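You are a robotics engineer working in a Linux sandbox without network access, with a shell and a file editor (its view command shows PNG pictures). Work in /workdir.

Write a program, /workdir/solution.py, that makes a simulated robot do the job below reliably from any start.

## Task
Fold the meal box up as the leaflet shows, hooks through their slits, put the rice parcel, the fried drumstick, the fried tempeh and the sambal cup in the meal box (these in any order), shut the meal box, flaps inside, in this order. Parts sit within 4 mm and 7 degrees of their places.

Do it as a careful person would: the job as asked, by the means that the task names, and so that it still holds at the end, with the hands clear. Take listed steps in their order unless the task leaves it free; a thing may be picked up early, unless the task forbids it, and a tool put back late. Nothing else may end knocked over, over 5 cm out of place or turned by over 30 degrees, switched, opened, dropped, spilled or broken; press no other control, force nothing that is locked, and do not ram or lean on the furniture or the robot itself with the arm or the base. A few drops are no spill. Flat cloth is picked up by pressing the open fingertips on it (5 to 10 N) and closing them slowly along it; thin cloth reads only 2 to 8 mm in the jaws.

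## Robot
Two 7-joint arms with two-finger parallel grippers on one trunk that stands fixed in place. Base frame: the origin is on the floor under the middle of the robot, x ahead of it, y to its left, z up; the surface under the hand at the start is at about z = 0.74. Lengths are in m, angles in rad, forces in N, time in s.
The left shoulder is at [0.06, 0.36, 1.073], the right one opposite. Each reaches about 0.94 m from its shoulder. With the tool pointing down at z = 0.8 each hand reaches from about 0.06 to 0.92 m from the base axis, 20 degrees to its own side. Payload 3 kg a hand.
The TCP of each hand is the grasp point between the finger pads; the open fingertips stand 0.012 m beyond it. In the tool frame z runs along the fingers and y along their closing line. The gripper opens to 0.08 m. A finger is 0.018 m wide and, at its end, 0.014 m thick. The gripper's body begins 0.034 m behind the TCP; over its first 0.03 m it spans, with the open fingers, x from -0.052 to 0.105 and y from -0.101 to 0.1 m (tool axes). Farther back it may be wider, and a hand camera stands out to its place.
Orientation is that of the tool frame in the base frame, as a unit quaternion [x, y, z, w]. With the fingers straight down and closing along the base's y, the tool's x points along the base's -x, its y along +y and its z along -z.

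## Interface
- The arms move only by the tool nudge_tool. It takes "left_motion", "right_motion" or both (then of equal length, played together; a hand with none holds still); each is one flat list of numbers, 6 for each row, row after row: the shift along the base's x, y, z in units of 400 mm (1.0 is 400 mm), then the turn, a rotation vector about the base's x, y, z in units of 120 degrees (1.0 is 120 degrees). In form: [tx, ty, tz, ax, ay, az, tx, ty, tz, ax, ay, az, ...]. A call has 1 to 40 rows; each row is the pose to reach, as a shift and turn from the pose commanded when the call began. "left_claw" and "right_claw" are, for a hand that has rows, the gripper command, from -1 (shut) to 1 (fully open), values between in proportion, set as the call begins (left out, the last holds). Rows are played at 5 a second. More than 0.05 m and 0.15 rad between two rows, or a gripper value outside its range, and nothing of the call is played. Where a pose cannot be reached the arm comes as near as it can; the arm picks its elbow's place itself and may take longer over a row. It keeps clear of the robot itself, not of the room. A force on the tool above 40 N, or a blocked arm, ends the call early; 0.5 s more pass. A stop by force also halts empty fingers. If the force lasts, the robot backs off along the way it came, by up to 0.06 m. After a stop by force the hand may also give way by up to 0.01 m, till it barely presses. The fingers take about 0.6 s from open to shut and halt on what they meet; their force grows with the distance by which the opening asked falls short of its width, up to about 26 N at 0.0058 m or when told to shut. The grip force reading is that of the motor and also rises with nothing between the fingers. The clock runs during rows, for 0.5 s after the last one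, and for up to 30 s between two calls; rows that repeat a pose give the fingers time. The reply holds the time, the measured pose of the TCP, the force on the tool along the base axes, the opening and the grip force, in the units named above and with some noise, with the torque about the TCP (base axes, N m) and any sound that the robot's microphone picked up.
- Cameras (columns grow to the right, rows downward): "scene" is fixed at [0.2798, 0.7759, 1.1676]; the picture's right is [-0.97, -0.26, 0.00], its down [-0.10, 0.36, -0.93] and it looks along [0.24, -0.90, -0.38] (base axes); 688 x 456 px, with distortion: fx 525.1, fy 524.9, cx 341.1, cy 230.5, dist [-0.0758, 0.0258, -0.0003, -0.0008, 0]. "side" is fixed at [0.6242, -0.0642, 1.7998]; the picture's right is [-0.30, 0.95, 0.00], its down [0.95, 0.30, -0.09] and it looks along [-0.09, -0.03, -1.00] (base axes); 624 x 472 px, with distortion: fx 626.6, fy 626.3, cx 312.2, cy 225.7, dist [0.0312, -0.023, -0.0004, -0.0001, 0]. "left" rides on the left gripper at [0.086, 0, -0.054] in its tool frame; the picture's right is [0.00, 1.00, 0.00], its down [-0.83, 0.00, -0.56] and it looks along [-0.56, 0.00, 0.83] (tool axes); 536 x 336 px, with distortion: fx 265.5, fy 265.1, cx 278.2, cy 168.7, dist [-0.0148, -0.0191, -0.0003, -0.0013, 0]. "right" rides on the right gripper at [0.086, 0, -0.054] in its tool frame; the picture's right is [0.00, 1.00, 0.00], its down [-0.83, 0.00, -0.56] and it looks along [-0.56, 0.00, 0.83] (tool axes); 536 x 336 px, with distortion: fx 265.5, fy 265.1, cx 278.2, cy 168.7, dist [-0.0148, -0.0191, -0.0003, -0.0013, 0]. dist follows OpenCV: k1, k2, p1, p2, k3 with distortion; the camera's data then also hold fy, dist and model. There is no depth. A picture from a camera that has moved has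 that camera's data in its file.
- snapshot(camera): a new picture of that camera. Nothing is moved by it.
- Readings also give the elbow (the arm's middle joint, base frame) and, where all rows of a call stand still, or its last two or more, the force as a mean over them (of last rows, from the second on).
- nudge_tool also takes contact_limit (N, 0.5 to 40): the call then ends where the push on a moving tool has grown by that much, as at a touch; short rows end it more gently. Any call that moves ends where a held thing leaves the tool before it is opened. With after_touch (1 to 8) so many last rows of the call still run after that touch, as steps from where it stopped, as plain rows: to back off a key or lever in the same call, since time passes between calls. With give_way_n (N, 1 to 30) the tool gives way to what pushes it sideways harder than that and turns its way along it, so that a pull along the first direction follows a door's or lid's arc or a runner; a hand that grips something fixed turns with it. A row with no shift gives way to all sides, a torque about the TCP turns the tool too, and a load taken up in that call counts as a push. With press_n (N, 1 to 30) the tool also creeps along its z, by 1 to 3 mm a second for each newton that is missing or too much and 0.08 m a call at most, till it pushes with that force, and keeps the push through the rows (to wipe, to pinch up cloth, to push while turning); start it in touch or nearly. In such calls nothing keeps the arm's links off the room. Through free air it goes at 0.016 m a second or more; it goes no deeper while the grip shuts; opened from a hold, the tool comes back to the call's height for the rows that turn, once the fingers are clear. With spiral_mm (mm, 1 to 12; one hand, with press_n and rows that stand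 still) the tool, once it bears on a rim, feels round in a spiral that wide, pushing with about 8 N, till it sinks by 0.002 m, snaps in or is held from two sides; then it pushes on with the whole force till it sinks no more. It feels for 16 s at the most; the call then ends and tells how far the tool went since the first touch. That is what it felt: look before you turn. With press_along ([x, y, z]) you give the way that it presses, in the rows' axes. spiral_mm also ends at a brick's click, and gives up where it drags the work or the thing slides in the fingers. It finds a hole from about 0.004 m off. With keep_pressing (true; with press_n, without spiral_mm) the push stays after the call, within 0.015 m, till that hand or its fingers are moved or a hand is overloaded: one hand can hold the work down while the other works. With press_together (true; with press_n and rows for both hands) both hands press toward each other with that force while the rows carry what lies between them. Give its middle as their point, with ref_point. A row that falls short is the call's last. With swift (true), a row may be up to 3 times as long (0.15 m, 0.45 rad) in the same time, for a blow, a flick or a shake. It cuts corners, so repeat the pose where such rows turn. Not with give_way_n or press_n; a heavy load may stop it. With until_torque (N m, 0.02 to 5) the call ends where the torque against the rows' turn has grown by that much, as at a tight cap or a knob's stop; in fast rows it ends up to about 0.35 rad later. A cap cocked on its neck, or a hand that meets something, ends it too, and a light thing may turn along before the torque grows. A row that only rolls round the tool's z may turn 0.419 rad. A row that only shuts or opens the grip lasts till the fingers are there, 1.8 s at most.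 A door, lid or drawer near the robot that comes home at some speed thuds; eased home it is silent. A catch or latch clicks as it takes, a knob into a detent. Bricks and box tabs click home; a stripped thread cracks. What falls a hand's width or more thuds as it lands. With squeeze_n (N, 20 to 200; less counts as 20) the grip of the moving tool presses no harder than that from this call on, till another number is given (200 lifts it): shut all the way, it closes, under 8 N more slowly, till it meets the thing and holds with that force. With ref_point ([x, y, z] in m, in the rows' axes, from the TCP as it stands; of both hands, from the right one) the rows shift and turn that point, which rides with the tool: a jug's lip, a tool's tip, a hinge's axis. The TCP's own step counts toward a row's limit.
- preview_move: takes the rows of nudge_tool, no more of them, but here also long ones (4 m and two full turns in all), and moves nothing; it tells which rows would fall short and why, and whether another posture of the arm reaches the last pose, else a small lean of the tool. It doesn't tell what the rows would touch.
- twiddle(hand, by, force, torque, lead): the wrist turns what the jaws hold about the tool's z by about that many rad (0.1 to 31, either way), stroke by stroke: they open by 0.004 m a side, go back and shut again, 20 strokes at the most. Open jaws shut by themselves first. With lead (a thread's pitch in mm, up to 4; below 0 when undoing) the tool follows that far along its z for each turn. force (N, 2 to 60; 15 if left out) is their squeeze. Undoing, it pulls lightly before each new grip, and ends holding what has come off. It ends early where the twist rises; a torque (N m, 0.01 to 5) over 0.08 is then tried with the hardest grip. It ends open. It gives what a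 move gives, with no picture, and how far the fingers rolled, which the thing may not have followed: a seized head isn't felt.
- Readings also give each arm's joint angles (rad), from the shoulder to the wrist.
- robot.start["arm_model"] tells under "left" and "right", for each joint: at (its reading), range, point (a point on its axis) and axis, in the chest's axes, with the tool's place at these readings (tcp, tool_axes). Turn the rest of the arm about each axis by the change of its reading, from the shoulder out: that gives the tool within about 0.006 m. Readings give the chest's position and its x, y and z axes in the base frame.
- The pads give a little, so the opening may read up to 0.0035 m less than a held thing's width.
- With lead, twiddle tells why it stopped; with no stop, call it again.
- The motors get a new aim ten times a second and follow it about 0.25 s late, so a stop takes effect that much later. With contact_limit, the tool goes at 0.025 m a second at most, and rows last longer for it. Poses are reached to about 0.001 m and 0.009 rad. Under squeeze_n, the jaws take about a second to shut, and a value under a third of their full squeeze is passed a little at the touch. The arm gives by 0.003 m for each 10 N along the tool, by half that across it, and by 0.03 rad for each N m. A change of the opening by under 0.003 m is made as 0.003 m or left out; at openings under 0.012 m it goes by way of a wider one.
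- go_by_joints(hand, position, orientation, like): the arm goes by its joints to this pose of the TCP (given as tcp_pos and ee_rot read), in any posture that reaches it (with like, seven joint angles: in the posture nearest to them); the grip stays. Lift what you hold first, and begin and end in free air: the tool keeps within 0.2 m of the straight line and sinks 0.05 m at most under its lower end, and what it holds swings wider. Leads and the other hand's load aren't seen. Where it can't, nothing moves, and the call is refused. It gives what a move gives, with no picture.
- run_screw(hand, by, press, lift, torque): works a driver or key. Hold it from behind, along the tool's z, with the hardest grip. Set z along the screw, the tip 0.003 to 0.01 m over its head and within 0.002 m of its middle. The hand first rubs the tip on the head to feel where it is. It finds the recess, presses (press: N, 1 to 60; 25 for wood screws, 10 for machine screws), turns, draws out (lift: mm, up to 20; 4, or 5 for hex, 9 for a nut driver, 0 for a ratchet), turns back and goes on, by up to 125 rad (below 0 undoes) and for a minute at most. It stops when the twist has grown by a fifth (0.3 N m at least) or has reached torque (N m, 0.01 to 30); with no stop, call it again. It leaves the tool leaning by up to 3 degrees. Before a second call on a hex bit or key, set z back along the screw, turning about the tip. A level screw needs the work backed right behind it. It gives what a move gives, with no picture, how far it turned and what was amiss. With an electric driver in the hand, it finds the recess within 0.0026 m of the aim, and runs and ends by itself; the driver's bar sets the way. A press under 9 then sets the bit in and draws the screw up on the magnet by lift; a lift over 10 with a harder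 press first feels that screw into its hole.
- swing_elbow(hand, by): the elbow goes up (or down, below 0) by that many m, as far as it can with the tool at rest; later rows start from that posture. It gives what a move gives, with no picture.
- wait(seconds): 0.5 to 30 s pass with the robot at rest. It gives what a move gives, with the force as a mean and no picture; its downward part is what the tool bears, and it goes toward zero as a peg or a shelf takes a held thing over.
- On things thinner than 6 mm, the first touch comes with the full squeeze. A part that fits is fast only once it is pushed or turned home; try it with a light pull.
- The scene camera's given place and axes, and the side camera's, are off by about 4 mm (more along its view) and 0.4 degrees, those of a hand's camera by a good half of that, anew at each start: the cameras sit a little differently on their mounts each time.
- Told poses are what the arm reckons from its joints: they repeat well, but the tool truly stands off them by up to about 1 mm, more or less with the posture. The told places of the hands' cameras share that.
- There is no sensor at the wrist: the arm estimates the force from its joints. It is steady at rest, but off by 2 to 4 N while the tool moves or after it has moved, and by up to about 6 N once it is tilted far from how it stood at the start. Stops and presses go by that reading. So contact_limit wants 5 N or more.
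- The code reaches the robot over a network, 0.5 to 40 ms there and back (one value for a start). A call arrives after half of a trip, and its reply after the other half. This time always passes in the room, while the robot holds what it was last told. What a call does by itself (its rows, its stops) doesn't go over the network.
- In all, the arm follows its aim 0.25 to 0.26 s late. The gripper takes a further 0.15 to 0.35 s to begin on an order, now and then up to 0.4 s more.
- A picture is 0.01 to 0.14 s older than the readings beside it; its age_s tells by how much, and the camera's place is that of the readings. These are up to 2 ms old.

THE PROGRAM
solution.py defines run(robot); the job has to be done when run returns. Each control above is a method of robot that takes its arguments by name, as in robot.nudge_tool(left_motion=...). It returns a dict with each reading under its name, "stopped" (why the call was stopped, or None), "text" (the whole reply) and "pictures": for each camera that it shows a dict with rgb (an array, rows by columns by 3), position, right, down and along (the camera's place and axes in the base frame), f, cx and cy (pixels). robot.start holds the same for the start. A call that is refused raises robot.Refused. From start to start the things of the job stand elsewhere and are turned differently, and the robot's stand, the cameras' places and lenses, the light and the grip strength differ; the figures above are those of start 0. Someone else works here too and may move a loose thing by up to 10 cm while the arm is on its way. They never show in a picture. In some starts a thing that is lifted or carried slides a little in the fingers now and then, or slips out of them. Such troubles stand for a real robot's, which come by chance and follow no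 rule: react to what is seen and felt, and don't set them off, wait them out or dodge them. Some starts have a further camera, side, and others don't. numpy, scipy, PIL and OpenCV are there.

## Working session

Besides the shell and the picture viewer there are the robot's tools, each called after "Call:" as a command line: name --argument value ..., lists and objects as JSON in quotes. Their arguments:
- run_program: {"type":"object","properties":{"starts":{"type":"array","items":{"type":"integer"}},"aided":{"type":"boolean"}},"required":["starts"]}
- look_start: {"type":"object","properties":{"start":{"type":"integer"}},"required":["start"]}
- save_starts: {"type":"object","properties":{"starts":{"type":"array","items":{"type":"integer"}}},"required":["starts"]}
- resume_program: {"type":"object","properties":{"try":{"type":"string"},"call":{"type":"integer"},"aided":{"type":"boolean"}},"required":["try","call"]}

Start 0 reads:
time: 0.0
left_tcp_pos: [0.5132, 0.2197, 1.0394]
left_ee_rot: [-0.001, 1.0, -0.001, 0.0]
left_contact_force: [0.0, 0.0, 0.0]
left_torque: [0.0, 0.0, 0.0]
left_finger_gap: 0.08
left_grasp_force: 0.0
left_joint angles: [0.197, -0.182, 0.101, 2.361, 0.023, 0.96, 0.283]
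left_elbow: [0.0812, 0.347, 1.399]
right_tcp_pos: [0.4559, -0.2564, 1.0623]
right_ee_rot: [0.001, 1.0, 0.0, 0.0]
right_contact_force: [0.0, 0.0, 0.0]
right_torque: [0.0, 0.0, 0.0]
right_finger_gap: 0.08
right_grasp_force: 0.0
right_joint angles: [0.117, -0.415, 0.131, 2.52, 0.061, 1.033, 0.206]
right_elbow: [0.007, -0.3549, 1.395]
chest position: [-0.0001, -0.0001, 1.0731]
chest axes: [[1.0, 0.0, 0.0], [0.0, 1.0, 0.0], [0.0, 0.0, 1.0]]
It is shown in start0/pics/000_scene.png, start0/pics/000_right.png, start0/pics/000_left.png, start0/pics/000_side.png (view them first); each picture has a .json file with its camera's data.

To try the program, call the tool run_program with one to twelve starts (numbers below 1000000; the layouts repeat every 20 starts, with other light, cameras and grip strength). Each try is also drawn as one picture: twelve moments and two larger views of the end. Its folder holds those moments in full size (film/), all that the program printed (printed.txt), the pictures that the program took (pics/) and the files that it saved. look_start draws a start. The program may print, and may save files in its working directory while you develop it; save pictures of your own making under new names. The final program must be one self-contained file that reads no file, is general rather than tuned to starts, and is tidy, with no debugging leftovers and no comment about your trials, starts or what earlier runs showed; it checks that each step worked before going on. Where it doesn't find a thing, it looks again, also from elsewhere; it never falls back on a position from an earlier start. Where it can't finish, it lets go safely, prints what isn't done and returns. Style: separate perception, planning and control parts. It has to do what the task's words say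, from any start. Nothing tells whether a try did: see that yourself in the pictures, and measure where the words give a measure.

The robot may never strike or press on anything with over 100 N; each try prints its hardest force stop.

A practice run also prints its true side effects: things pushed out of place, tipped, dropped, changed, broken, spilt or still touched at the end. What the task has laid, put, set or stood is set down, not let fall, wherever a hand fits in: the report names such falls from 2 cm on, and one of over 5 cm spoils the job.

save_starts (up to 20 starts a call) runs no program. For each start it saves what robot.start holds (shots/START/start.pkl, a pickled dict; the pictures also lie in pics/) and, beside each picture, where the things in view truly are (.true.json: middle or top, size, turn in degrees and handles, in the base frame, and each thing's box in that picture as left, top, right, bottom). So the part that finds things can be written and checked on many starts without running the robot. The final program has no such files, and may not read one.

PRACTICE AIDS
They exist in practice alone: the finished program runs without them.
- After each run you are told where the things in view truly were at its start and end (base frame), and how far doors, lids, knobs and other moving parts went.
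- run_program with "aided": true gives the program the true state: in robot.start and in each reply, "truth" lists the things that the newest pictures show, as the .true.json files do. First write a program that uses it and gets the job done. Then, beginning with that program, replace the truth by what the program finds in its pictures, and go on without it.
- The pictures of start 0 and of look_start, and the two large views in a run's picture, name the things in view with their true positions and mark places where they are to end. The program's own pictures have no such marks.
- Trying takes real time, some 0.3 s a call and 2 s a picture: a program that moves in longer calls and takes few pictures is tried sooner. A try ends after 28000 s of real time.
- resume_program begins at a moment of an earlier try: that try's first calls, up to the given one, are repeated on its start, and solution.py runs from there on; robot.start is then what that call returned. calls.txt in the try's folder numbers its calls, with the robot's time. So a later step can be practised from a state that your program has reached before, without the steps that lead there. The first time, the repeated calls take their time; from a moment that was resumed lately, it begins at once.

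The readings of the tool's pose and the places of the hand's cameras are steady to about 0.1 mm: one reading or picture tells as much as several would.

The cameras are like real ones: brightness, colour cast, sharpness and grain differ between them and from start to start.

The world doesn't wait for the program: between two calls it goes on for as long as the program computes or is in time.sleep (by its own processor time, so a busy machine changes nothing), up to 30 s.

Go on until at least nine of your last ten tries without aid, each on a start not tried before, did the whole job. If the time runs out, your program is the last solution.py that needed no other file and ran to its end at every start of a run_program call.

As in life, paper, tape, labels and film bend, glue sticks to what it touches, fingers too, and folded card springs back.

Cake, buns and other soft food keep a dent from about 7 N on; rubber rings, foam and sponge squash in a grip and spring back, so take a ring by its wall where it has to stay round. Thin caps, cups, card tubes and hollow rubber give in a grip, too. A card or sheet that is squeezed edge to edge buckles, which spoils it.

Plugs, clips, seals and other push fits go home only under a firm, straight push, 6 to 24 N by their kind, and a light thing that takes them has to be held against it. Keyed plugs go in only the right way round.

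```bash
cd /workdir; ls -laR . | head -50; cat start0/pics/*.json; nproc; free -g; python3 -c "import cv2, numpy, scipy; print(cv2.__version__, numpy.__version__, scipy.__version__)"; pip list 2>/dev/null
```

```text
.:
total 16
drwxr-xr-x  4 agent agent 4096 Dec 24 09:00 .
drwxr-xr-x 22 root  root  4096 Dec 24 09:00 ..
drwxr-xr-x  2 agent agent 4096 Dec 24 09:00 pics
drwxr-xr-x  3 agent agent 4096 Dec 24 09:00 start0

./pics:
total 8
drwxr-xr-x 2 agent agent 4096 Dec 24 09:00 .
drwxr-xr-x 4 agent agent 4096 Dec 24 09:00 ..

./start0:
total 12
drwxr-xr-x 3 agent agent 4096 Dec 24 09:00 .
drwxr-xr-x 4 agent agent 4096 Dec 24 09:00 ..
drwxr-xr-x 2 agent agent 4096 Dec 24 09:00 pics

./start0/pics:
total 1412
drwxr-xr-x 2 agent agent   4096 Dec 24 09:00 .
drwxr-xr-x 3 agent agent   4096 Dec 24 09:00 ..
-rw-r--r-- 1 agent agent    277 Jan  1  1970 000_left.json
-rw-r--r-- 1 agent agent 268202 Jan  1  1970 000_left.png
-rw-r--r-- 1 agent agent    278 Jan  1  1970 000_right.json
-rw-r--r-- 1 agent agent 281960 Jan  1  1970 000_right.png
-rw-r--r-- 1 agent agent    277 Jan  1  1970 000_scene.json
-rw-r--r-- 1 agent agent 449364 Jan  1  1970 000_scene.png
-rw-r--r-- 1 agent agent    276 Jan  1  1970 000_side.json
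-rw-r--r-- 1 agent agent 416876 Jan  1  1970 000_side.png
{"position": [0.4283, 0.2195, 1.0933], "right": [0.0001, 1.0, -0.0002], "down": [0.8266, 0.0001, 0.5628], "along": [0.5628, -0.0003, -0.8266], "f": 265.5, "cx": 278.2, "cy": 168.7, "fy": 265.1, "dist": [-0.0148, -0.0191, -0.0003, -0.0013, 0], "model": "radial", "age_s": 0.013}{"position": [0.3692, -0.2562, 1.1173], "right": [0.0021, 1.0, 0.0008], "down": [0.8274, -0.0022, 0.5616], "along": [0.5616, -0.0005, -0.8274], "f": 265.5, "cx": 278.2, "cy": 168.7, "fy": 265.1, "dist": [-0.0148, -0.0191, -0.0003, -0.0013, 0], "model": "radial", "age_s": 0.022}{"position": [0.2798, 0.7759, 1.1676], "right": [-0.9667, -0.256, 0.0], "down": [-0.0962, 0.3634, -0.9266], "along": [0.2372, -0.8958, -0.376], "f": 525.1, "cx": 341.1, "cy": 230.5, "fy": 524.9, "dist": [-0.0758, 0.0258, -0.0003, -0.0008, 0], "model": "radial", "age_s": 0.069}{"position": [0.6242, -0.0642, 1.7998], "right": [-0.3033, 0.9529, 0.0], "down": [0.9489, 0.302, -0.0913], "along": [-0.087, -0.0277, -0.9958], "f": 626.6, "cx": 312.2, "cy": 225.7, "fy": 626.3, "dist": [0.0312, -0.023, -0.0004, -0.0001, 0], "model": "radial", "age_s": 0.065}2
               total        used        free      shared  buff/cache   available
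Mem:               3           0           3           0           0           3
Swap:              0           0           0
4.12.0 2.3.5 1.16.1
```

View /workdir/start0/pics/000_scene.png

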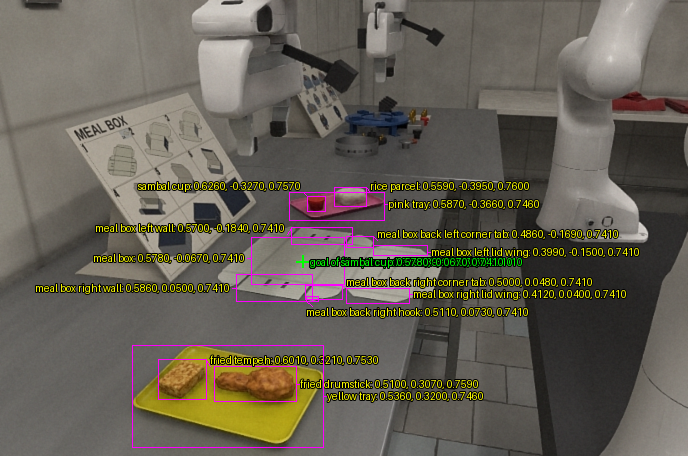

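View /workdir/start0/pics/000_side.png

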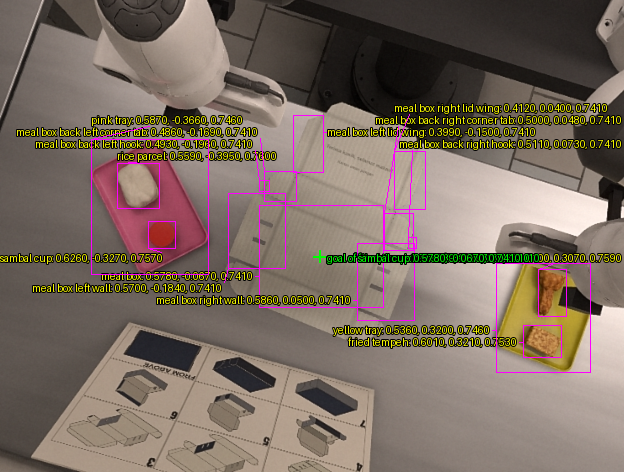

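View /workdir/start0/pics/000_left.png

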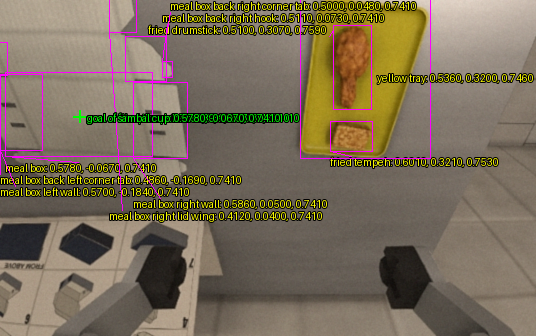

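View /workdir/start0/pics/000_right.png

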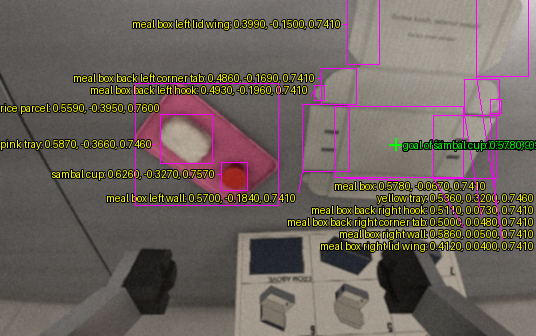

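Call:
save_starts --starts '[0,1,2,3,4,5,6,7,8,9,10,11,12,13,14,15,16,17,18,19]'

```text
shots/0: start.pkl, pics/000_scene.true.json, pics/000_right.true.json, pics/000_left.true.json, pics/000_side.true.json
shots/1: start.pkl, pics/000_scene.true.json, pics/000_right.true.json, pics/000_left.true.json, pics/000_side.true.json
shots/2: start.pkl, pics/000_scene.true.json, pics/000_right.true.json, pics/000_left.true.json, pics/000_side.true.json
shots/3: start.pkl, pics/000_scene.true.json, pics/000_right.true.json, pics/000_left.true.json, pics/000_side.true.json
shots/4: start.pkl, pics/000_scene.true.json, pics/000_right.true.json, pics/000_left.true.json, pics/000_side.true.json
shots/5: start.pkl, pics/000_scene.true.json, pics/000_right.true.json, pics/000_left.true.json, pics/000_side.true.json
shots/6: start.pkl, pics/000_scene.true.json, pics/000_right.true.json, pics/000_left.true.json, pics/000_side.true.json
shots/7: start.pkl, pics/000_scene.true.json, pics/000_right.true.json, pics/000_left.true.json, pics/000_side.true.json
shots/8: start.pkl, pics/000_scene.true.json, pics/000_right.true.json, pics/000_left.true.json, pics/000_side.true.json
shots/9: start.pkl, pics/000_scene.true.json, pics/000_right.true.json, pics/000_left.true.json, pics/000_side.true.json
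shots/10: start.pkl, pics/000_scene.true.json, pics/000_right.true.json, pics/000_left.true.json, pics/000_side.true.json
shots/11: start.pkl, pics/000_scene.true.json, pics/000_right.true.json, pics/000_left.true.json, pics/000_side.true.json
shots/12: start.pkl, pics/000_scene.true.json, pics/000_right.true.json, pics/000_left.true.json, pics/000_side.true.json
shots/13: start.pkl, pics/000_scene.true.json, pics/000_right.true.json, pics/000_left.true.json, pics/000_side.true.json
shots/14: start.pkl, pics/000_scene.true.json, pics/000_right.true.json, pics/000_left.true.json, pics/000_side.true.json
shots/15: start.pkl, pics/000_scene.true.json, pics/000_right.true.json, pics/000_left.true.json, pics/000_side.true.json
shots/16: start.pkl, pics/000_scene.true.json, pics/000_right.true.json, pics/000_left.true.json, pics/000_side.true.json
shots/17: start.pkl, pics/000_scene.true.json, pics/000_right.true.json, pics/000_left.true.json, pics/000_side.true.json
shots/18: start.pkl, pics/000_scene.true.json, pics/000_right.true.json, pics/000_left.true.json, pics/000_side.true.json
shots/19: start.pkl, pics/000_scene.true.json, pics/000_right.true.json, pics/000_left.true.json, pics/000_side.true.json
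```

```bash
cd /workdir; ls shots/0/pics; cat shots/0/pics/000_side.true.json; python3 -c "
import pickle
d=pickle.load(open('shots/0/start.pkl','rb'))
for k,v in d.items():
    if k=='pictures':
        for c,p in v.items(): print(c,{kk:(vv if kk!='rgb' else vv.shape) for kk,vv in p.items()})
    else: print(k,v)
"
```

```text
000_left.json
000_left.png
000_left.true.json
000_right.json
000_right.png
000_right.true.json
000_scene.json
000_scene.png
000_scene.true.json
000_side.json
000_side.png
000_side.true.json
{"time_s": 0.0, "things": [{"name": "meal box", "centre": [0.578, -0.067, 0.741], "size": [0.176, 0.116, 0.002], "yaw": 86.0, "tilt": 0, "foot_top_z": [0.74, 0.741], "box": [259, 205, 383, 307]}, {"name": "rice parcel", "centre": [0.559, -0.395, 0.76], "size": [0.056, 0.075, 0.032], "yaw": 132.0, "tilt": 0, "foot_top_z": [0.744, 0.776], "box": [117, 163, 159, 208]}, {"name": "meal box inside", "top": [0.578, -0.067, 0.741], "size": [0.151, 0.103], "yaw": 86.0}, {"name": "fried drumstick", "centre": [0.51, 0.307, 0.759], "size": [0.042, 0.103, 0.03], "yaw": 94.0, "tilt": 0, "foot_top_z": [0.744, 0.774], "box": [538, 269, 566, 316]}, {"name": "fried tempeh", "centre": [0.601, 0.321, 0.753], "size": [0.05, 0.034, 0.018], "yaw": 80.0, "tilt": 0, "foot_top_z": [0.744, 0.762], "box": [523, 325, 561, 357]}, {"name": "sambal cup", "centre": [0.626, -0.327, 0.757], "size": [0.043, 0.043, 0.026], "yaw": 136.0, "tilt": 0, "foot_top_z": [0.744, 0.77], "box": [148, 221, 175, 248]}, {"name": "yellow tray", "centre": [0.536, 0.32, 0.746], "size": [0.13, 0.2, 0.012], "yaw": 86.0, "tilt": 0, "foot_top_z": [0.74, 0.752], "box": [496, 263, 590, 372]}, {"name": "meal box back left hook", "centre": [0.493, -0.196, 0.741], "moves": "turns", "axis": [-1.0, 0.07, 0.0], "pivot": [0.493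, -0.191, 0.741], "now": 0.0, "shut_open": [90.0, 0.0], "box": [259, 180, 269, 191]}, {"name": "meal box back right hook", "centre": [0.511, 0.073, 0.741], "moves": "turns", "axis": [1.0, -0.07, 0.0], "pivot": [0.511, 0.068, 0.741], "now": 0.0, "shut_open": [90.0, 0.0], "box": [408, 237, 416, 248]}, {"name": "meal box back left corner tab", "centre": [0.486, -0.169, 0.741], "moves": "turns", "axis": [-1.0, 0.07, 0.0], "pivot": [0.485, -0.151, 0.741], "now": 0.0, "shut_open": [90.0, 0.0], "box": [264, 171, 296, 201]}, {"name": "meal box left lid wing", "centre": [0.399, -0.15, 0.741], "handles": [[0.399, -0.153, 0.741]], "moves": "turns", "axis": [-1.0, 0.07, 0.0], "pivot": [0.4, -0.14, 0.741], "now": 0.0, "shut_open": [90.0, 0.0], "box": [293, 115, 323, 172]}, {"name": "meal box back right corner tab", "centre": [0.5, 0.048, 0.741], "moves": "turns", "axis": [1.0, -0.07, 0.0], "pivot": [0.497, 0.029, 0.741], "now": 0.0, "shut_open": [90.0, 0.0], "box": [384, 213, 413, 250]}, {"name": "meal box left wall", "centre": [0.57, -0.184, 0.741], "handles": [[0.569, -0.203, 0.741]], "moves": "turns", "axis": [-1.0, 0.07, 0.0], "pivot": [0.572, -0.155, 0.741], "now": 0.0, "shut_open": [90.0, 0.0], "box": [228, 193, 285, 268]}, {"name": "meal box right wall", "centre": [0.586, 0.05, 0.741], "handles": [[0.588, 0.07, 0.741]], "moves": "turns", "axis": [1.0, -0.07, 0.0], "pivot": [0.584, 0.021, 0.741], "now": 0.0, "shut_open": [90.0, 0.0], "box": [357, 243, 414, 320]}, {"name": "meal box right lid wing", "centre": [0.412, 0.04, 0.741], "handles": [[0.412, 0.044, 0.741]], "moves": "turns", "axis": [1.0, -0.07, 0.0], "pivot": [0.412, 0.031, 0.741], "now": 0.0, "shut_open": [90.0, 0.0], "box": [394, 151, 425, 209]}, {"name": "pink tray", "centre": [0.587, -0.366, 0.746], "size": [0.13,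 0.2, 0.012], "yaw": 136.0, "tilt": 0, "foot_top_z": [0.74, 0.752], "box": [91, 139, 208, 274]}]}stopped None
text time: 0.0
left_tcp_pos: [0.5132, 0.2197, 1.0394]
left_ee_rot: [-0.001, 1.0, -0.001, 0.0]
left_contact_force: [0.0, 0.0, 0.0]
left_torque: [0.0, 0.0, 0.0]
left_finger_gap: 0.08
left_grasp_force: 0.0
left_joint angles: [0.197, -0.182, 0.101, 2.361, 0.023, 0.96, 0.283]
left_elbow: [0.0812, 0.347, 1.399]
right_tcp_pos: [0.4559, -0.2564, 1.0623]
right_ee_rot: [0.001, 1.0, 0.0, 0.0]
right_contact_force: [0.0, 0.0, 0.0]
right_torque: [0.0, 0.0, 0.0]
right_finger_gap: 0.08
right_grasp_force: 0.0
right_joint angles: [0.117, -0.415, 0.131, 2.52, 0.061, 1.033, 0.206]
right_elbow: [0.007, -0.3549, 1.395]
chest position: [-0.0001, -0.0001, 1.0731]
chest axes: [[1.0, 0.0, 0.0], [0.0, 1.0, 0.0], [0.0, 0.0, 1.0]]
time 0.0
left_tcp_pos [0.5132, 0.2197, 1.0394]
left_ee_rot [-0.001, 1.0, -0.001, 0.0]
left_contact_force [0.0, 0.0, 0.0]
left_torque [0.0, 0.0, 0.0]
left_finger_gap 0.08
left_grasp_force 0.0
left_joint angles [0.197, -0.182, 0.101, 2.361, 0.023, 0.96, 0.283]
left_elbow [0.0812, 0.347, 1.399]
right_tcp_pos [0.4559, -0.2564, 1.0623]
right_ee_rot [0.001, 1.0, 0.0, 0.0]
right_contact_force [0.0, 0.0, 0.0]
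right_torque [0.0, 0.0, 0.0]
right_finger_gap 0.08
right_grasp_force 0.0
right_joint angles [0.117, -0.415, 0.131, 2.52, 0.061, 1.033, 0.206]
right_elbow [0.007, -0.3549, 1.395]
chest position [-0.0001, -0.0001, 1.0731]
chest axes [[1.0, 0.0, 0.0], [0.0, 1.0, 0.0], [0.0, 0.0, 1.0]]
scene {'position': array([0.2798, 0.7759, 1.1676]), 'right': array([-0.9667, -0.256 ,  0.    ]), 'down': array([-0.0962,  0.3634, -0.9266]), 'along': array([ 0.2372, -0.8958, -0.376 ]), 'f': 525.1, 'cx': 341.1, 'cy': 230.5, 'fy': 524.9, 'dist': array([-0.0758,  0.0258, -0.0003, -0.0008,  0.    ]), 'model': 'radial', 'age_s': 0.069, 'rgb': (456, 688, 3)}
right {'position': array([ 0.3692, -0.2562,  1.1173]), 'right': array([2.1e-03, 1.0e+00, 8.0e-04]), 'down': array([ 0.8274, -0.0022,  0.5616]), 'along': array([ 5.616e-01, -5.000e-04, -8.274e-01]), 'f': 265.5, 'cx': 278.2, 'cy': 168.7, 'fy': 265.1, 'dist': array([-0.0148, -0.0191, -0.0003, -0.0013,  0.    ]), 'model': 'radial', 'age_s': 0.022, 'rgb': (336, 536, 3)}
left {'position': array([0.4283, 0.2195, 1.0933]), 'right': array([ 1.e-04,  1.e+00, -2.e-04]), 'down': array([8.266e-01, 1.000e-04, 5.628e-01]), 'along': array([ 5.628e-01, -3.000e-04, -8.266e-01]), 'f': 265.5, 'cx': 278.2, 'cy': 168.7, 'fy': 265.1, 'dist': array([-0.0148, -0.0191, -0.0003, -0.0013,  0.    ]), 'model': 'radial', 'age_s': 0.013, 'rgb': (336, 536, 3)}
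side {'position': array([ 0.6242, -0.0642,  1.7998]), 'right': array([-0.3033,  0.9529,  0.    ]), 'down': array([ 0.9489,  0.302 , -0.0913]), 'along': array([-0.087 , -0.0277, -0.9958]), 'f': 626.6, 'cx': 312.2, 'cy': 225.7, 'fy': 626.3, 'dist': array([ 0.0312, -0.023 , -0.0004, -0.0001,  0.    ]), 'model': 'radial', 'age_s': 0.065, 'rgb': (472, 624, 3)}
arm_model {'left': {'at': [0.1967, -0.18239, 0.10071, 2.36178, 0.02356, 0.96011, 0.28327], 'range': [[-2.86234, 2.86234], [-1.72788, 1.72788], [-2.86234, 2.86234], [0.10472, 3.03687], [-2.86234, 2.86234], [-0.57596, 3.12414], [-3.64774, 2.07694]], 'point': [[0.06, 0.36, 0.0], [0.06, 0.36, 0.0], [0.0038, 0.3712, 0.3108], [0.0813, 0.3473, 0.3256], [0.4285, 0.2444, 0.1735], [0.4285, 0.2444, 0.1735], [0.5131, 0.2198, 0.0666]], 'axis': [[0.0, 0.0, -1.0], [0.1954, 0.9807, 0.0], [0.1779, -0.0354, -0.9834], [0.2914, 0.9564, 0.0182], [-0.7873, 0.229, 0.5724], [0.2786, 0.9604, -0.0011], [-0.0008, 0.0013, 1.0]], 'slides': [False, False, False, False, False, False, False], 'tcp': [0.5132, 0.2196, -0.0334], 'tool_axes': [[-1.0, -0.001, -0.0008], [-0.001, 1.0, -0.0014], [0.0008, -0.0013, -1.0]]}, 'right': {'at': [0.11641, -0.41486, 0.1316, 2.52026, 0.06161, 1.03376, 0.20647], 'range': [[-2.86234, 2.86234], [-1.72788, 1.72788], [-2.86234, 2.86234], [0.10472, 3.03687], [-2.86234, 2.86234], [-0.57596, 3.12414], [-3.64774, 2.07694]], 'point': [[0.06, -0.36, 0.0], [0.06, -0.36, 0.0], [-0.0665, -0.3748, 0.2892], [0.0066, -0.3553, 0.3222], [0.3698, -0.2744, 0.1965], [0.3698, -0.2744, 0.1965], [0.4559, -0.2565, 0.0894]], 'axis': [[0.0, 0.0, 1.0], [-0.1162, 0.9932, 0.0], [-0.4003, -0.0468, 0.9152], [-0.2346, 0.9707, -0.0529], [0.8411, 0.1754, -0.5116], [-0.2041, 0.979, 0.0001], [-0.0001, 0.0, -1.0]], 'slides': [False, False, False, False, False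, False, False], 'tcp': [0.4559, -0.2565, -0.0106], 'tool_axes': [[-1.0, 0.0009, 0.0001], [0.0009, 1.0, 0.0], [-0.0001, 0.0, -1.0]]}}
```

View /workdir/shots/0/pics/000_side.png

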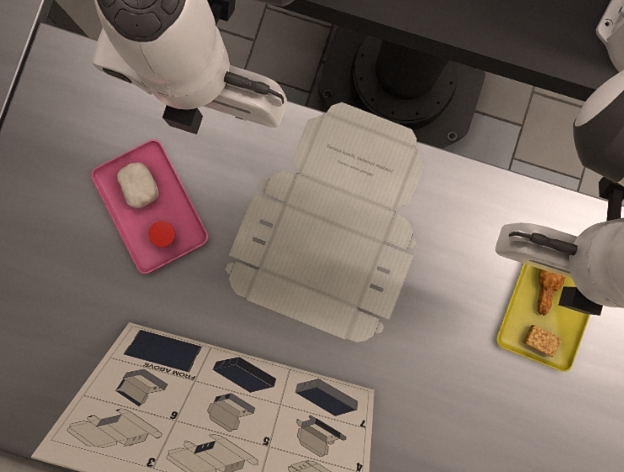

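```bash
cd /workdir; mkdir -p tmp; cat > tmp/ov.py <<'E'
import json,glob,numpy as np,pickle
from PIL import Image
for s in range(20):
    T={}
    for f in glob.glob(f'shots/{s}/pics/*.true.json'):
        for t in json.load(open(f))['things']: T[t['name']]=t
    d=pickle.load(open(f'shots/{s}/start.pkl','rb'))
    print(s,d['left_tcp_pos'],d['right_tcp_pos'],d['chest position'],list(d.keys())[-6:])
    for n,t in T.items():
        if 'size' in t and 'centre' in t: print('   ',n,t['centre'],t['size'],t['yaw'],t['foot_top_z'])
    print('    ',[n[9:] for n in T if 'moves' in T[n]])
for c in ['scene','side','left','right']:
    ims=[Image.open(f'shots/{s}/pics/000_{c}.png').resize((480,340)) for s in range(20)]
    M=Image.new('RGB',(480*4,340*5))
    for i,im in enumerate(ims): M.paste(im,(480*(i%4),340*(i//4)))
    M.save(f'tmp/all_{c}.png')
E
python3 tmp/ov.py
```

```text
0 [0.5132, 0.2197, 1.0394] [0.4559, -0.2564, 1.0623] [-0.0001, -0.0001, 1.0731] ['right_joint angles', 'right_elbow', 'chest position', 'chest axes', 'pictures', 'arm_model']
    meal box [0.578, -0.067, 0.741] [0.176, 0.116, 0.002] 86.0 [0.74, 0.741]
    rice parcel [0.559, -0.395, 0.76] [0.056, 0.075, 0.032] 132.0 [0.744, 0.776]
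    fried drumstick [0.51, 0.307, 0.759] [0.042, 0.103, 0.03] 94.0 [0.744, 0.774]
    fried tempeh [0.601, 0.321, 0.753] [0.05, 0.034, 0.018] 80.0 [0.744, 0.762]
    sambal cup [0.626, -0.327, 0.757] [0.043, 0.043, 0.026] 136.0 [0.744, 0.77]
    yellow tray [0.536, 0.32, 0.746] [0.13, 0.2, 0.012] 86.0 [0.74, 0.752]
    pink tray [0.587, -0.366, 0.746] [0.13, 0.2, 0.012] 136.0 [0.74, 0.752]
     ['back left hook', 'back right hook', 'back left corner tab', 'left lid wing', 'back right corner tab', 'left wall', 'right wall', 'right lid wing']
1 [0.4808, 0.0637, 1.0094] [0.5504, -0.3181, 1.0749] [-0.0001, -0.0001, 1.073] ['right_joint angles', 'right_elbow', 'chest position', 'chest axes', 'pictures', 'arm_model']
    meal box [0.61, -0.163, 0.741] [0.176, 0.116, 0.002] 81.0 [0.74, 0.741]
    rice parcel [0.618, -0.413, 0.76] [0.056, 0.075, 0.032] -103.0 [0.744, 0.776]
    fried drumstick [0.562, 0.283, 0.759] [0.042, 0.103, 0.03] -87.0 [0.744, 0.774]
    fried tempeh [0.471, 0.271, 0.753] [0.05, 0.034, 0.018] -101.0 [0.744, 0.762]
    sambal cup [0.524, -0.398, 0.757] [0.043, 0.043, 0.026] -99.0 [0.744, 0.77]
    yellow tray [0.536, 0.27, 0.746] [0.13, 0.2, 0.012] -95.0 [0.74, 0.752]
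    pink tray [0.579, -0.406, 0.746] [0.13, 0.2, 0.012] -99.0 [0.74, 0.752]
     ['right lid wing', 'back right hook', 'back right corner tab', 'right wall', 'lid', 'back left hook', 'left wall', 'back left corner tab']
2 [0.5933, 0.1399, 1.0339] [0.5853, -0.3442, 1.01] [0.0002, 0.0, 1.0731] ['right_joint angles', 'right_elbow', 'chest position', 'chest axes', 'pictures', 'arm_model']
    meal box [0.573, -0.093, 0.741] [0.176, 0.116, 0.002] -97.0 [0.74, 0.741]
    rice parcel [0.581, -0.472, 0.76] [0.056, 0.075, 0.032] 44.0 [0.744, 0.776]
    fried drumstick [0.711, 0.249, 0.759] [0.042, 0.103, 0.03] 64.0 [0.744, 0.774]
    fried tempeh [0.797, 0.216, 0.753] [0.05, 0.034, 0.018] 50.0 [0.744, 0.762]
    sambal cup [0.652, -0.536, 0.757] [0.043, 0.043, 0.026] 48.0 [0.744, 0.77]
    pink tray [0.611, -0.499, 0.746] [0.13, 0.2, 0.012] 48.0 [0.74, 0.752]
     ['back right hook', 'right wall', 'back right corner tab', 'front right hook', 'left wall', 'front left hook', 'back left hook', 'front left corner tab', 'front right corner tab']
3 [0.5595, 0.2229, 1.0092] [0.519, -0.2616, 1.0113] [-0.0, 0.0001, 1.0729] ['right_joint angles', 'right_elbow', 'chest position', 'chest axes', 'pictures', 'arm_model']
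    meal box [0.523, 0.017, 0.741] [0.176, 0.116, 0.002] 129.0 [0.74, 0.741]
    rice parcel [0.604, -0.37, 0.76] [0.056, 0.075, 0.032] 109.0 [0.744, 0.776]
    fried drumstick [0.521, 0.34, 0.759] [0.042, 0.103, 0.03] 165.0 [0.744, 0.774]
    fried tempeh [0.538, 0.43, 0.753] [0.05, 0.034, 0.018] 151.0 [0.744, 0.762]
    sambal cup [0.692, -0.333, 0.757] [0.043, 0.043, 0.026] 113.0 [0.744, 0.77]
    yellow tray [0.517, 0.369, 0.746] [0.13, 0.2, 0.012] 157.0 [0.74, 0.752]
    pink tray [0.641, -0.354, 0.746] [0.13, 0.2, 0.012] 113.0 [0.74, 0.752]
     ['front right corner tab', 'front right hook', 'left lid wing', 'back left hook', 'back left corner tab', 'front wall', 'right wall', 'left wall']
4 [0.5766, 0.3192, 1.0009] [0.488, -0.167, 1.0642] [-0.0001, 0.0001, 1.0731] ['right_joint angles', 'right_elbow', 'chest position', 'chest axes', 'pictures', 'arm_model']
    meal box [0.52, 0.014, 0.741] [0.176, 0.116, 0.002] -58.0 [0.74, 0.741]
    rice parcel [0.53, -0.273, 0.76] [0.056, 0.075, 0.032] -97.0 [0.744, 0.776]
    fried drumstick [0.525, 0.302, 0.759] [0.042, 0.103, 0.03] -111.0 [0.744, 0.774]
    fried tempeh [0.437, 0.327, 0.753] [0.05, 0.034, 0.018] -125.0 [0.744, 0.762]
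    sambal cup [0.435, -0.268, 0.757] [0.043, 0.043, 0.026] -93.0 [0.744, 0.77]
    yellow tray [0.496, 0.3, 0.746] [0.13, 0.2, 0.012] -119.0 [0.74, 0.752]
    pink tray [0.49, -0.271, 0.746] [0.13, 0.2, 0.012] -93.0 [0.74, 0.752]
     ['left lid wing', 'back left hook', 'back left corner tab', 'front right corner tab', 'front right hook', 'tuck flap', 'lid', 'right wall']
5 [0.5917, 0.3722, 1.0208] [0.5575, -0.2451, 0.9816] [0.0001, 0.0, 1.073] ['right_joint angles', 'right_elbow', 'chest position', 'chest axes', 'pictures', 'arm_model']
    meal box [0.614, 0.057, 0.741] [0.176, 0.116, 0.002] -21.0 [0.74, 0.741]
    rice parcel [0.572, -0.389, 0.76] [0.056, 0.075, 0.032] -172.0 [0.744, 0.776]
    fried drumstick [0.666, 0.429, 0.759] [0.042, 0.103, 0.03] -94.0 [0.744, 0.774]
    fried tempeh [0.574, 0.428, 0.753] [0.05, 0.034, 0.018] -108.0 [0.744, 0.762]
    sambal cup [0.552, -0.296, 0.757] [0.043, 0.043, 0.026] -168.0 [0.744, 0.77]
    pink tray [0.563, -0.35, 0.746] [0.13, 0.2, 0.012] -168.0 [0.74, 0.752]
    yellow tray [0.638, 0.419, 0.746] [0.13, 0.2, 0.012] -102.0 [0.74, 0.752]
     ['left lid wing', 'tuck flap', 'front wall', 'front right corner tab', 'lid', 'front right hook', 'back left corner tab', 'back left hook']
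6 [0.4836, 0.0395, 0.9857] [0.528, -0.4493, 1.0385] [0.0001, -0.0, 1.073] ['right_joint angles', 'right_elbow', 'chest position', 'chest axes', 'pictures', 'arm_model']
    meal box [0.503, -0.11, 0.741] [0.176, 0.116, 0.002] -127.0 [0.74, 0.741]
    rice parcel [0.648, -0.543, 0.76] [0.056, 0.075, 0.032] -67.0 [0.744, 0.776]
    fried drumstick [0.545, 0.187, 0.759] [0.042, 0.103, 0.03] -76.0 [0.744, 0.774]
    fried tempeh [0.459, 0.158, 0.753] [0.05, 0.034, 0.018] -90.0 [0.744, 0.762]
    sambal cup [0.563, -0.586, 0.757] [0.043, 0.043, 0.026] -63.0 [0.744, 0.77]
    yellow tray [0.523, 0.17, 0.746] [0.13, 0.2, 0.012] -84.0 [0.74, 0.752]
    pink tray [0.612, -0.561, 0.746] [0.13, 0.2, 0.012] -63.0 [0.74, 0.752]
     ['front left corner tab', 'front left hook', 'left wall', 'front wall', 'back left hook', 'back left corner tab', 'front right corner tab', 'back wall']
7 [0.5788, 0.3499, 0.9845] [0.6695, -0.1846, 0.9978] [0.0, -0.0001, 1.073] ['right_joint angles', 'right_elbow', 'chest position', 'chest axes', 'pictures', 'arm_model']
    meal box [0.521, 0.113, 0.741] [0.176, 0.116, 0.002] -158.0 [0.74, 0.741]
    rice parcel [0.526, -0.342, 0.76] [0.056, 0.075, 0.032] 109.0 [0.744, 0.776]
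    fried drumstick [0.644, 0.393, 0.759] [0.042, 0.103, 0.03] 84.0 [0.744, 0.774]
    fried tempeh [0.735, 0.391, 0.753] [0.05, 0.034, 0.018] 70.0 [0.744, 0.762]
    sambal cup [0.614, -0.305, 0.757] [0.043, 0.043, 0.026] 113.0 [0.744, 0.77]
    yellow tray [0.671, 0.402, 0.746] [0.13, 0.2, 0.012] 76.0 [0.74, 0.752]
    pink tray [0.563, -0.326, 0.746] [0.13, 0.2, 0.012] 113.0 [0.74, 0.752]
     ['front left corner tab', 'front left hook', 'tuck flap', 'lid', 'front wall', 'left lid wing', 'left wall', 'right lid wing']
8 [0.5906, 0.2573, 0.9977] [0.6135, -0.2564, 1.0123] [0.0, 0.0002, 1.0729] ['right_joint angles', 'right_elbow', 'chest position', 'chest axes', 'pictures', 'arm_model']
    meal box [0.623, 0.013, 0.741] [0.176, 0.116, 0.002] -169.0 [0.74, 0.741]
    rice parcel [0.602, -0.333, 0.76] [0.056, 0.075, 0.032] 23.0 [0.744, 0.776]
    fried drumstick [0.676, 0.365, 0.759] [0.042, 0.103, 0.03] 45.0 [0.744, 0.774]
    fried tempeh [0.746, 0.306, 0.753] [0.05, 0.034, 0.018] 31.0 [0.744, 0.762]
    sambal cup [0.645, -0.418, 0.757] [0.043, 0.043, 0.026] 27.0 [0.744, 0.77]
    pink tray [0.62, -0.369, 0.746] [0.13, 0.2, 0.012] 27.0 [0.74, 0.752]
    yellow tray [0.703, 0.355, 0.746] [0.13, 0.2, 0.012] 37.0 [0.74, 0.752]
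     ['tuck flap', 'right lid wing', 'lid', 'front wall', 'front left corner tab', 'left lid wing', 'back right corner tab', 'front right corner tab']
9 [0.6511, 0.1637, 0.975] [0.5757, -0.3367, 0.9772] [0.0001, -0.0001, 1.0731] ['right_joint angles', 'right_elbow', 'chest position', 'chest axes', 'pictures', 'arm_model']
    meal box [0.482, -0.117, 0.741] [0.176, 0.116, 0.002] 46.0 [0.74, 0.741]
    rice parcel [0.585, -0.518, 0.76] [0.056, 0.075, 0.032] -169.0 [0.744, 0.776]
    fried drumstick [0.442, 0.351, 0.759] [0.042, 0.103, 0.03] 15.0 [0.744, 0.774]
    fried tempeh [0.473, 0.265, 0.753] [0.05, 0.034, 0.018] 1.0 [0.744, 0.762]
    sambal cup [0.56, -0.427, 0.757] [0.043, 0.043, 0.026] -165.0 [0.744, 0.77]
    pink tray [0.575, -0.48, 0.746] [0.13, 0.2, 0.012] -165.0 [0.74, 0.752]
    leaflet [0.763, -0.118, 0.873] [0.42, 0.193, 0.265] -86.0 [0.74, 1.005]
     ['front left corner tab', 'front wall', 'back right hook', 'back right corner tab', 'right wall', 'left wall', 'front right hook', 'right lid wing']
10 [0.4803, 0.0671, 1.0368] [0.477, -0.4264, 1.035] [-0.0, 0.0, 1.073] ['right_joint angles', 'right_elbow', 'chest position', 'chest axes', 'pictures', 'arm_model']
    meal box [0.686, -0.26, 0.741] [0.176, 0.116, 0.002] 54.0 [0.74, 0.741]
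    rice parcel [0.685, -0.539, 0.76] [0.056, 0.075, 0.032] 24.0 [0.744, 0.776]
    fried drumstick [0.627, 0.256, 0.759] [0.042, 0.103, 0.03] 18.0 [0.744, 0.774]
    fried tempeh [0.663, 0.172, 0.753] [0.05, 0.034, 0.018] 4.0 [0.744, 0.762]
    sambal cup [0.73, -0.623, 0.757] [0.043, 0.043, 0.026] 28.0 [0.744, 0.77]
    yellow tray [0.646, 0.235, 0.746] [0.13, 0.2, 0.012] 10.0 [0.74, 0.752]
     ['back left hook', 'back left corner tab', 'left wall', 'tuck flap', 'front left hook', 'left lid wing', 'right lid wing', 'front left corner tab', 'lid']
11 [0.5668, 0.0185, 0.9998] [0.4573, -0.4417, 0.9846] [0.0, -0.0001, 1.073] ['right_joint angles', 'right_elbow', 'chest position', 'chest axes', 'pictures', 'arm_model']
    meal box [0.545, -0.189, 0.741] [0.176, 0.116, 0.002] -41.0 [0.74, 0.741]
    rice parcel [0.455, -0.44, 0.76] [0.056, 0.075, 0.032] 71.0 [0.744, 0.776]
    fried drumstick [0.539, 0.202, 0.759] [0.042, 0.103, 0.03] -50.0 [0.744, 0.774]
    fried tempeh [0.473, 0.138, 0.753] [0.05, 0.034, 0.018] -64.0 [0.744, 0.762]
    sambal cup [0.547, -0.464, 0.757] [0.043, 0.043, 0.026] 75.0 [0.744, 0.77]
    pink tray [0.494, -0.45, 0.746] [0.13, 0.2, 0.012] 75.0 [0.74, 0.752]
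    yellow tray [0.526, 0.176, 0.746] [0.13, 0.2, 0.012] -58.0 [0.74, 0.752]
     ['left lid wing', 'back left corner tab', 'back left hook', 'lid', 'front right corner tab', 'tuck flap', 'back wall', 'front right hook']
12 [0.5289, 0.3438, 1.0227] [0.5583, -0.1341, 0.9977] [0.0, 0.0001, 1.0729] ['right_joint angles', 'right_elbow', 'chest position', 'chest axes', 'pictures', 'arm_model']
    meal box [0.687, 0.057, 0.741] [0.176, 0.116, 0.002] 103.0 [0.74, 0.741]
    rice parcel [0.524, -0.214, 0.76] [0.056, 0.075, 0.032] 4.0 [0.744, 0.776]
    fried drumstick [0.688, 0.405, 0.759] [0.042, 0.103, 0.03] -34.0 [0.744, 0.774]
    fried tempeh [0.643, 0.325, 0.753] [0.05, 0.034, 0.018] -48.0 [0.744, 0.762]
    sambal cup [0.537, -0.308, 0.757] [0.043, 0.043, 0.026] 8.0 [0.744, 0.77]
    pink tray [0.53, -0.254, 0.746] [0.13, 0.2, 0.012] 8.0 [0.74, 0.752]
    yellow tray [0.683, 0.377, 0.746] [0.13, 0.2, 0.012] -42.0 [0.74, 0.752]
     ['left lid wing', 'back left hook', 'back left corner tab', 'lid', 'left wall', 'tuck flap', 'back wall', 'back right hook']
13 [0.5251, 0.0179, 1.0577] [0.4112, -0.3566, 1.0568] [0.0, -0.0, 1.0729] ['right_joint angles', 'right_elbow', 'chest position', 'chest axes', 'pictures', 'arm_model']
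    meal box [0.528, -0.153, 0.741] [0.176, 0.116, 0.002] -51.0 [0.74, 0.741]
    rice parcel [0.61, -0.501, 0.76] [0.056, 0.075, 0.032] -70.0 [0.744, 0.776]
    fried drumstick [0.555, 0.211, 0.759] [0.042, 0.103, 0.03] 8.0 [0.744, 0.774]
    fried tempeh [0.574, 0.122, 0.753] [0.05, 0.034, 0.018] -6.0 [0.744, 0.762]
    sambal cup [0.523, -0.539, 0.757] [0.043, 0.043, 0.026] -66.0 [0.744, 0.77]
    yellow tray [0.569, 0.187, 0.746] [0.13, 0.2, 0.012] 0.0 [0.74, 0.752]
     ['back left hook', 'back left corner tab', 'left lid wing', 'left wall', 'front right corner tab', 'back wall', 'front right hook', 'lid', 'front wall']
14 [0.6137, 0.228, 1.0415] [0.5263, -0.2466, 1.0695] [0.0, -0.0, 1.0732] ['right_joint angles', 'right_elbow', 'chest position', 'chest axes', 'pictures', 'arm_model']
    meal box [0.523, -0.043, 0.741] [0.176, 0.116, 0.002] -129.0 [0.74, 0.741]
    rice parcel [0.665, -0.368, 0.76] [0.056, 0.075, 0.032] -56.0 [0.744, 0.776]
    fried drumstick [0.559, 0.288, 0.759] [0.042, 0.103, 0.03] 57.0 [0.744, 0.774]
    fried tempeh [0.64, 0.245, 0.753] [0.05, 0.034, 0.018] 43.0 [0.744, 0.762]
    sambal cup [0.591, -0.427, 0.757] [0.043, 0.043, 0.026] -52.0 [0.744, 0.77]
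    yellow tray [0.587, 0.284, 0.746] [0.13, 0.2, 0.012] 49.0 [0.74, 0.752]
     ['front left hook', 'back right hook', 'back right corner tab', 'right lid wing', 'front left corner tab', 'left wall', 'right wall', 'lid', 'back wall']
15 [0.5342, 0.1053, 1.0433] [0.5109, -0.4061, 1.0598] [-0.0001, -0.0001, 1.073] ['right_joint angles', 'right_elbow', 'chest position', 'chest axes', 'pictures', 'arm_model']
    meal box [0.553, -0.203, 0.741] [0.176, 0.116, 0.002] -106.0 [0.74, 0.741]
    rice parcel [0.658, -0.466, 0.76] [0.056, 0.075, 0.032] 67.0 [0.744, 0.776]
    fried drumstick [0.722, 0.155, 0.759] [0.042, 0.103, 0.03] -38.0 [0.744, 0.774]
    fried tempeh [0.671, 0.078, 0.753] [0.05, 0.034, 0.018] -52.0 [0.744, 0.762]
    sambal cup [0.748, -0.497, 0.757] [0.043, 0.043, 0.026] 71.0 [0.744, 0.77]
    yellow tray [0.714, 0.127, 0.746] [0.13, 0.2, 0.012] -46.0 [0.74, 0.752]
     ['right wall', 'back right hook', 'front right hook', 'back right corner tab', 'front left hook', 'front right corner tab', 'front left corner tab', 'left wall', 'right lid wing']
16 [0.4084, 0.0388, 1.0624] [0.6009, -0.3377, 0.9973] [0.0002, -0.0, 1.0729] ['right_joint angles', 'right_elbow', 'chest position', 'chest axes', 'pictures', 'arm_model']
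    meal box [0.519, -0.145, 0.741] [0.176, 0.116, 0.002] 163.0 [0.74, 0.742]
    rice parcel [0.68, -0.445, 0.76] [0.056, 0.075, 0.032] -94.0 [0.744, 0.777]
    fried drumstick [0.57, 0.191, 0.759] [0.042, 0.103, 0.03] 127.0 [0.744, 0.774]
    fried tempeh [0.639, 0.252, 0.753] [0.05, 0.034, 0.018] 113.0 [0.744, 0.762]
    sambal cup [0.585, -0.445, 0.758] [0.043, 0.043, 0.026] -90.0 [0.745, 0.771]
    pink tray [0.64, -0.445, 0.747] [0.13, 0.2, 0.012] -90.0 [0.74, 0.753]
     ['left lid wing', 'back left corner tab', 'back left hook', 'lid', 'back wall', 'tuck flap', 'left wall', 'front right hook', 'front right corner tab']
17 [0.5804, 0.3065, 1.0523] [0.5368, -0.2309, 0.9861] [-0.0001, -0.0001, 1.073] ['right_joint angles', 'right_elbow', 'chest position', 'chest axes', 'pictures', 'arm_model']
    meal box [0.619, -0.055, 0.741] [0.176, 0.116, 0.002] -1.0 [0.74, 0.741]
    rice parcel [0.709, -0.362, 0.76] [0.056, 0.075, 0.032] -121.0 [0.744, 0.776]
    fried drumstick [0.664, 0.415, 0.759] [0.042, 0.103, 0.03] -153.0 [0.744, 0.774]
    fried tempeh [0.617, 0.494, 0.753] [0.05, 0.034, 0.018] -167.0 [0.744, 0.762]
    sambal cup [0.625, -0.319, 0.757] [0.043, 0.043, 0.026] -117.0 [0.744, 0.77]
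    pink tray [0.674, -0.344, 0.746] [0.13, 0.2, 0.012] -117.0 [0.74, 0.752]
    yellow tray [0.642, 0.434, 0.746] [0.13, 0.2, 0.012] -161.0 [0.74, 0.752]
     ['front left corner tab', 'front left hook', 'front wall', 'left wall', 'front right corner tab', 'tuck flap', 'front right hook', 'back left hook']
18 [0.4819, 0.2095, 1.0584] [0.4823, -0.212, 1.0506] [0.0, -0.0002, 1.0729] ['right_joint angles', 'right_elbow', 'chest position', 'chest axes', 'pictures', 'arm_model']
    meal box [0.575, 0.042, 0.741] [0.176, 0.116, 0.002] -175.0 [0.74, 0.741]
    rice parcel [0.651, -0.339, 0.76] [0.056, 0.075, 0.032] -12.0 [0.744, 0.776]
    fried drumstick [0.789, 0.307, 0.759] [0.042, 0.103, 0.03] -7.0 [0.744, 0.774]
    fried tempeh [0.786, 0.215, 0.753] [0.05, 0.034, 0.018] -21.0 [0.744, 0.762]
    sambal cup [0.637, -0.433, 0.757] [0.043, 0.043, 0.026] -8.0 [0.744, 0.77]
     ['right lid wing', 'tuck flap', 'front right corner tab', 'front right hook', 'lid', 'front wall', 'back right corner tab', 'back right hook', 'right wall', 'back wall']
19 [0.5514, 0.1819, 0.9963] [0.4764, -0.2402, 1.0652] [-0.0001, 0.0, 1.0732] ['right_joint angles', 'right_elbow', 'chest position', 'chest axes', 'pictures', 'arm_model']
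    meal box [0.587, 0.01, 0.741] [0.176, 0.116, 0.002] -104.0 [0.74, 0.741]
    rice parcel [0.615, -0.447, 0.76] [0.056, 0.075, 0.032] -138.0 [0.744, 0.776]
    fried drumstick [0.546, 0.284, 0.759] [0.042, 0.103, 0.03] 61.0 [0.744, 0.774]
    fried tempeh [0.63, 0.246, 0.753] [0.05, 0.034, 0.018] 47.0 [0.744, 0.762]
    sambal cup [0.547, -0.38, 0.757] [0.043, 0.043, 0.026] -134.0 [0.744, 0.77]
    yellow tray [0.575, 0.281, 0.746] [0.13, 0.2, 0.012] 53.0 [0.74, 0.752]
     ['front left hook', 'front left corner tab', 'left wall', 'back left hook', 'front wall', 'back left corner tab', 'back wall', 'front right hook', 'right wall']
```

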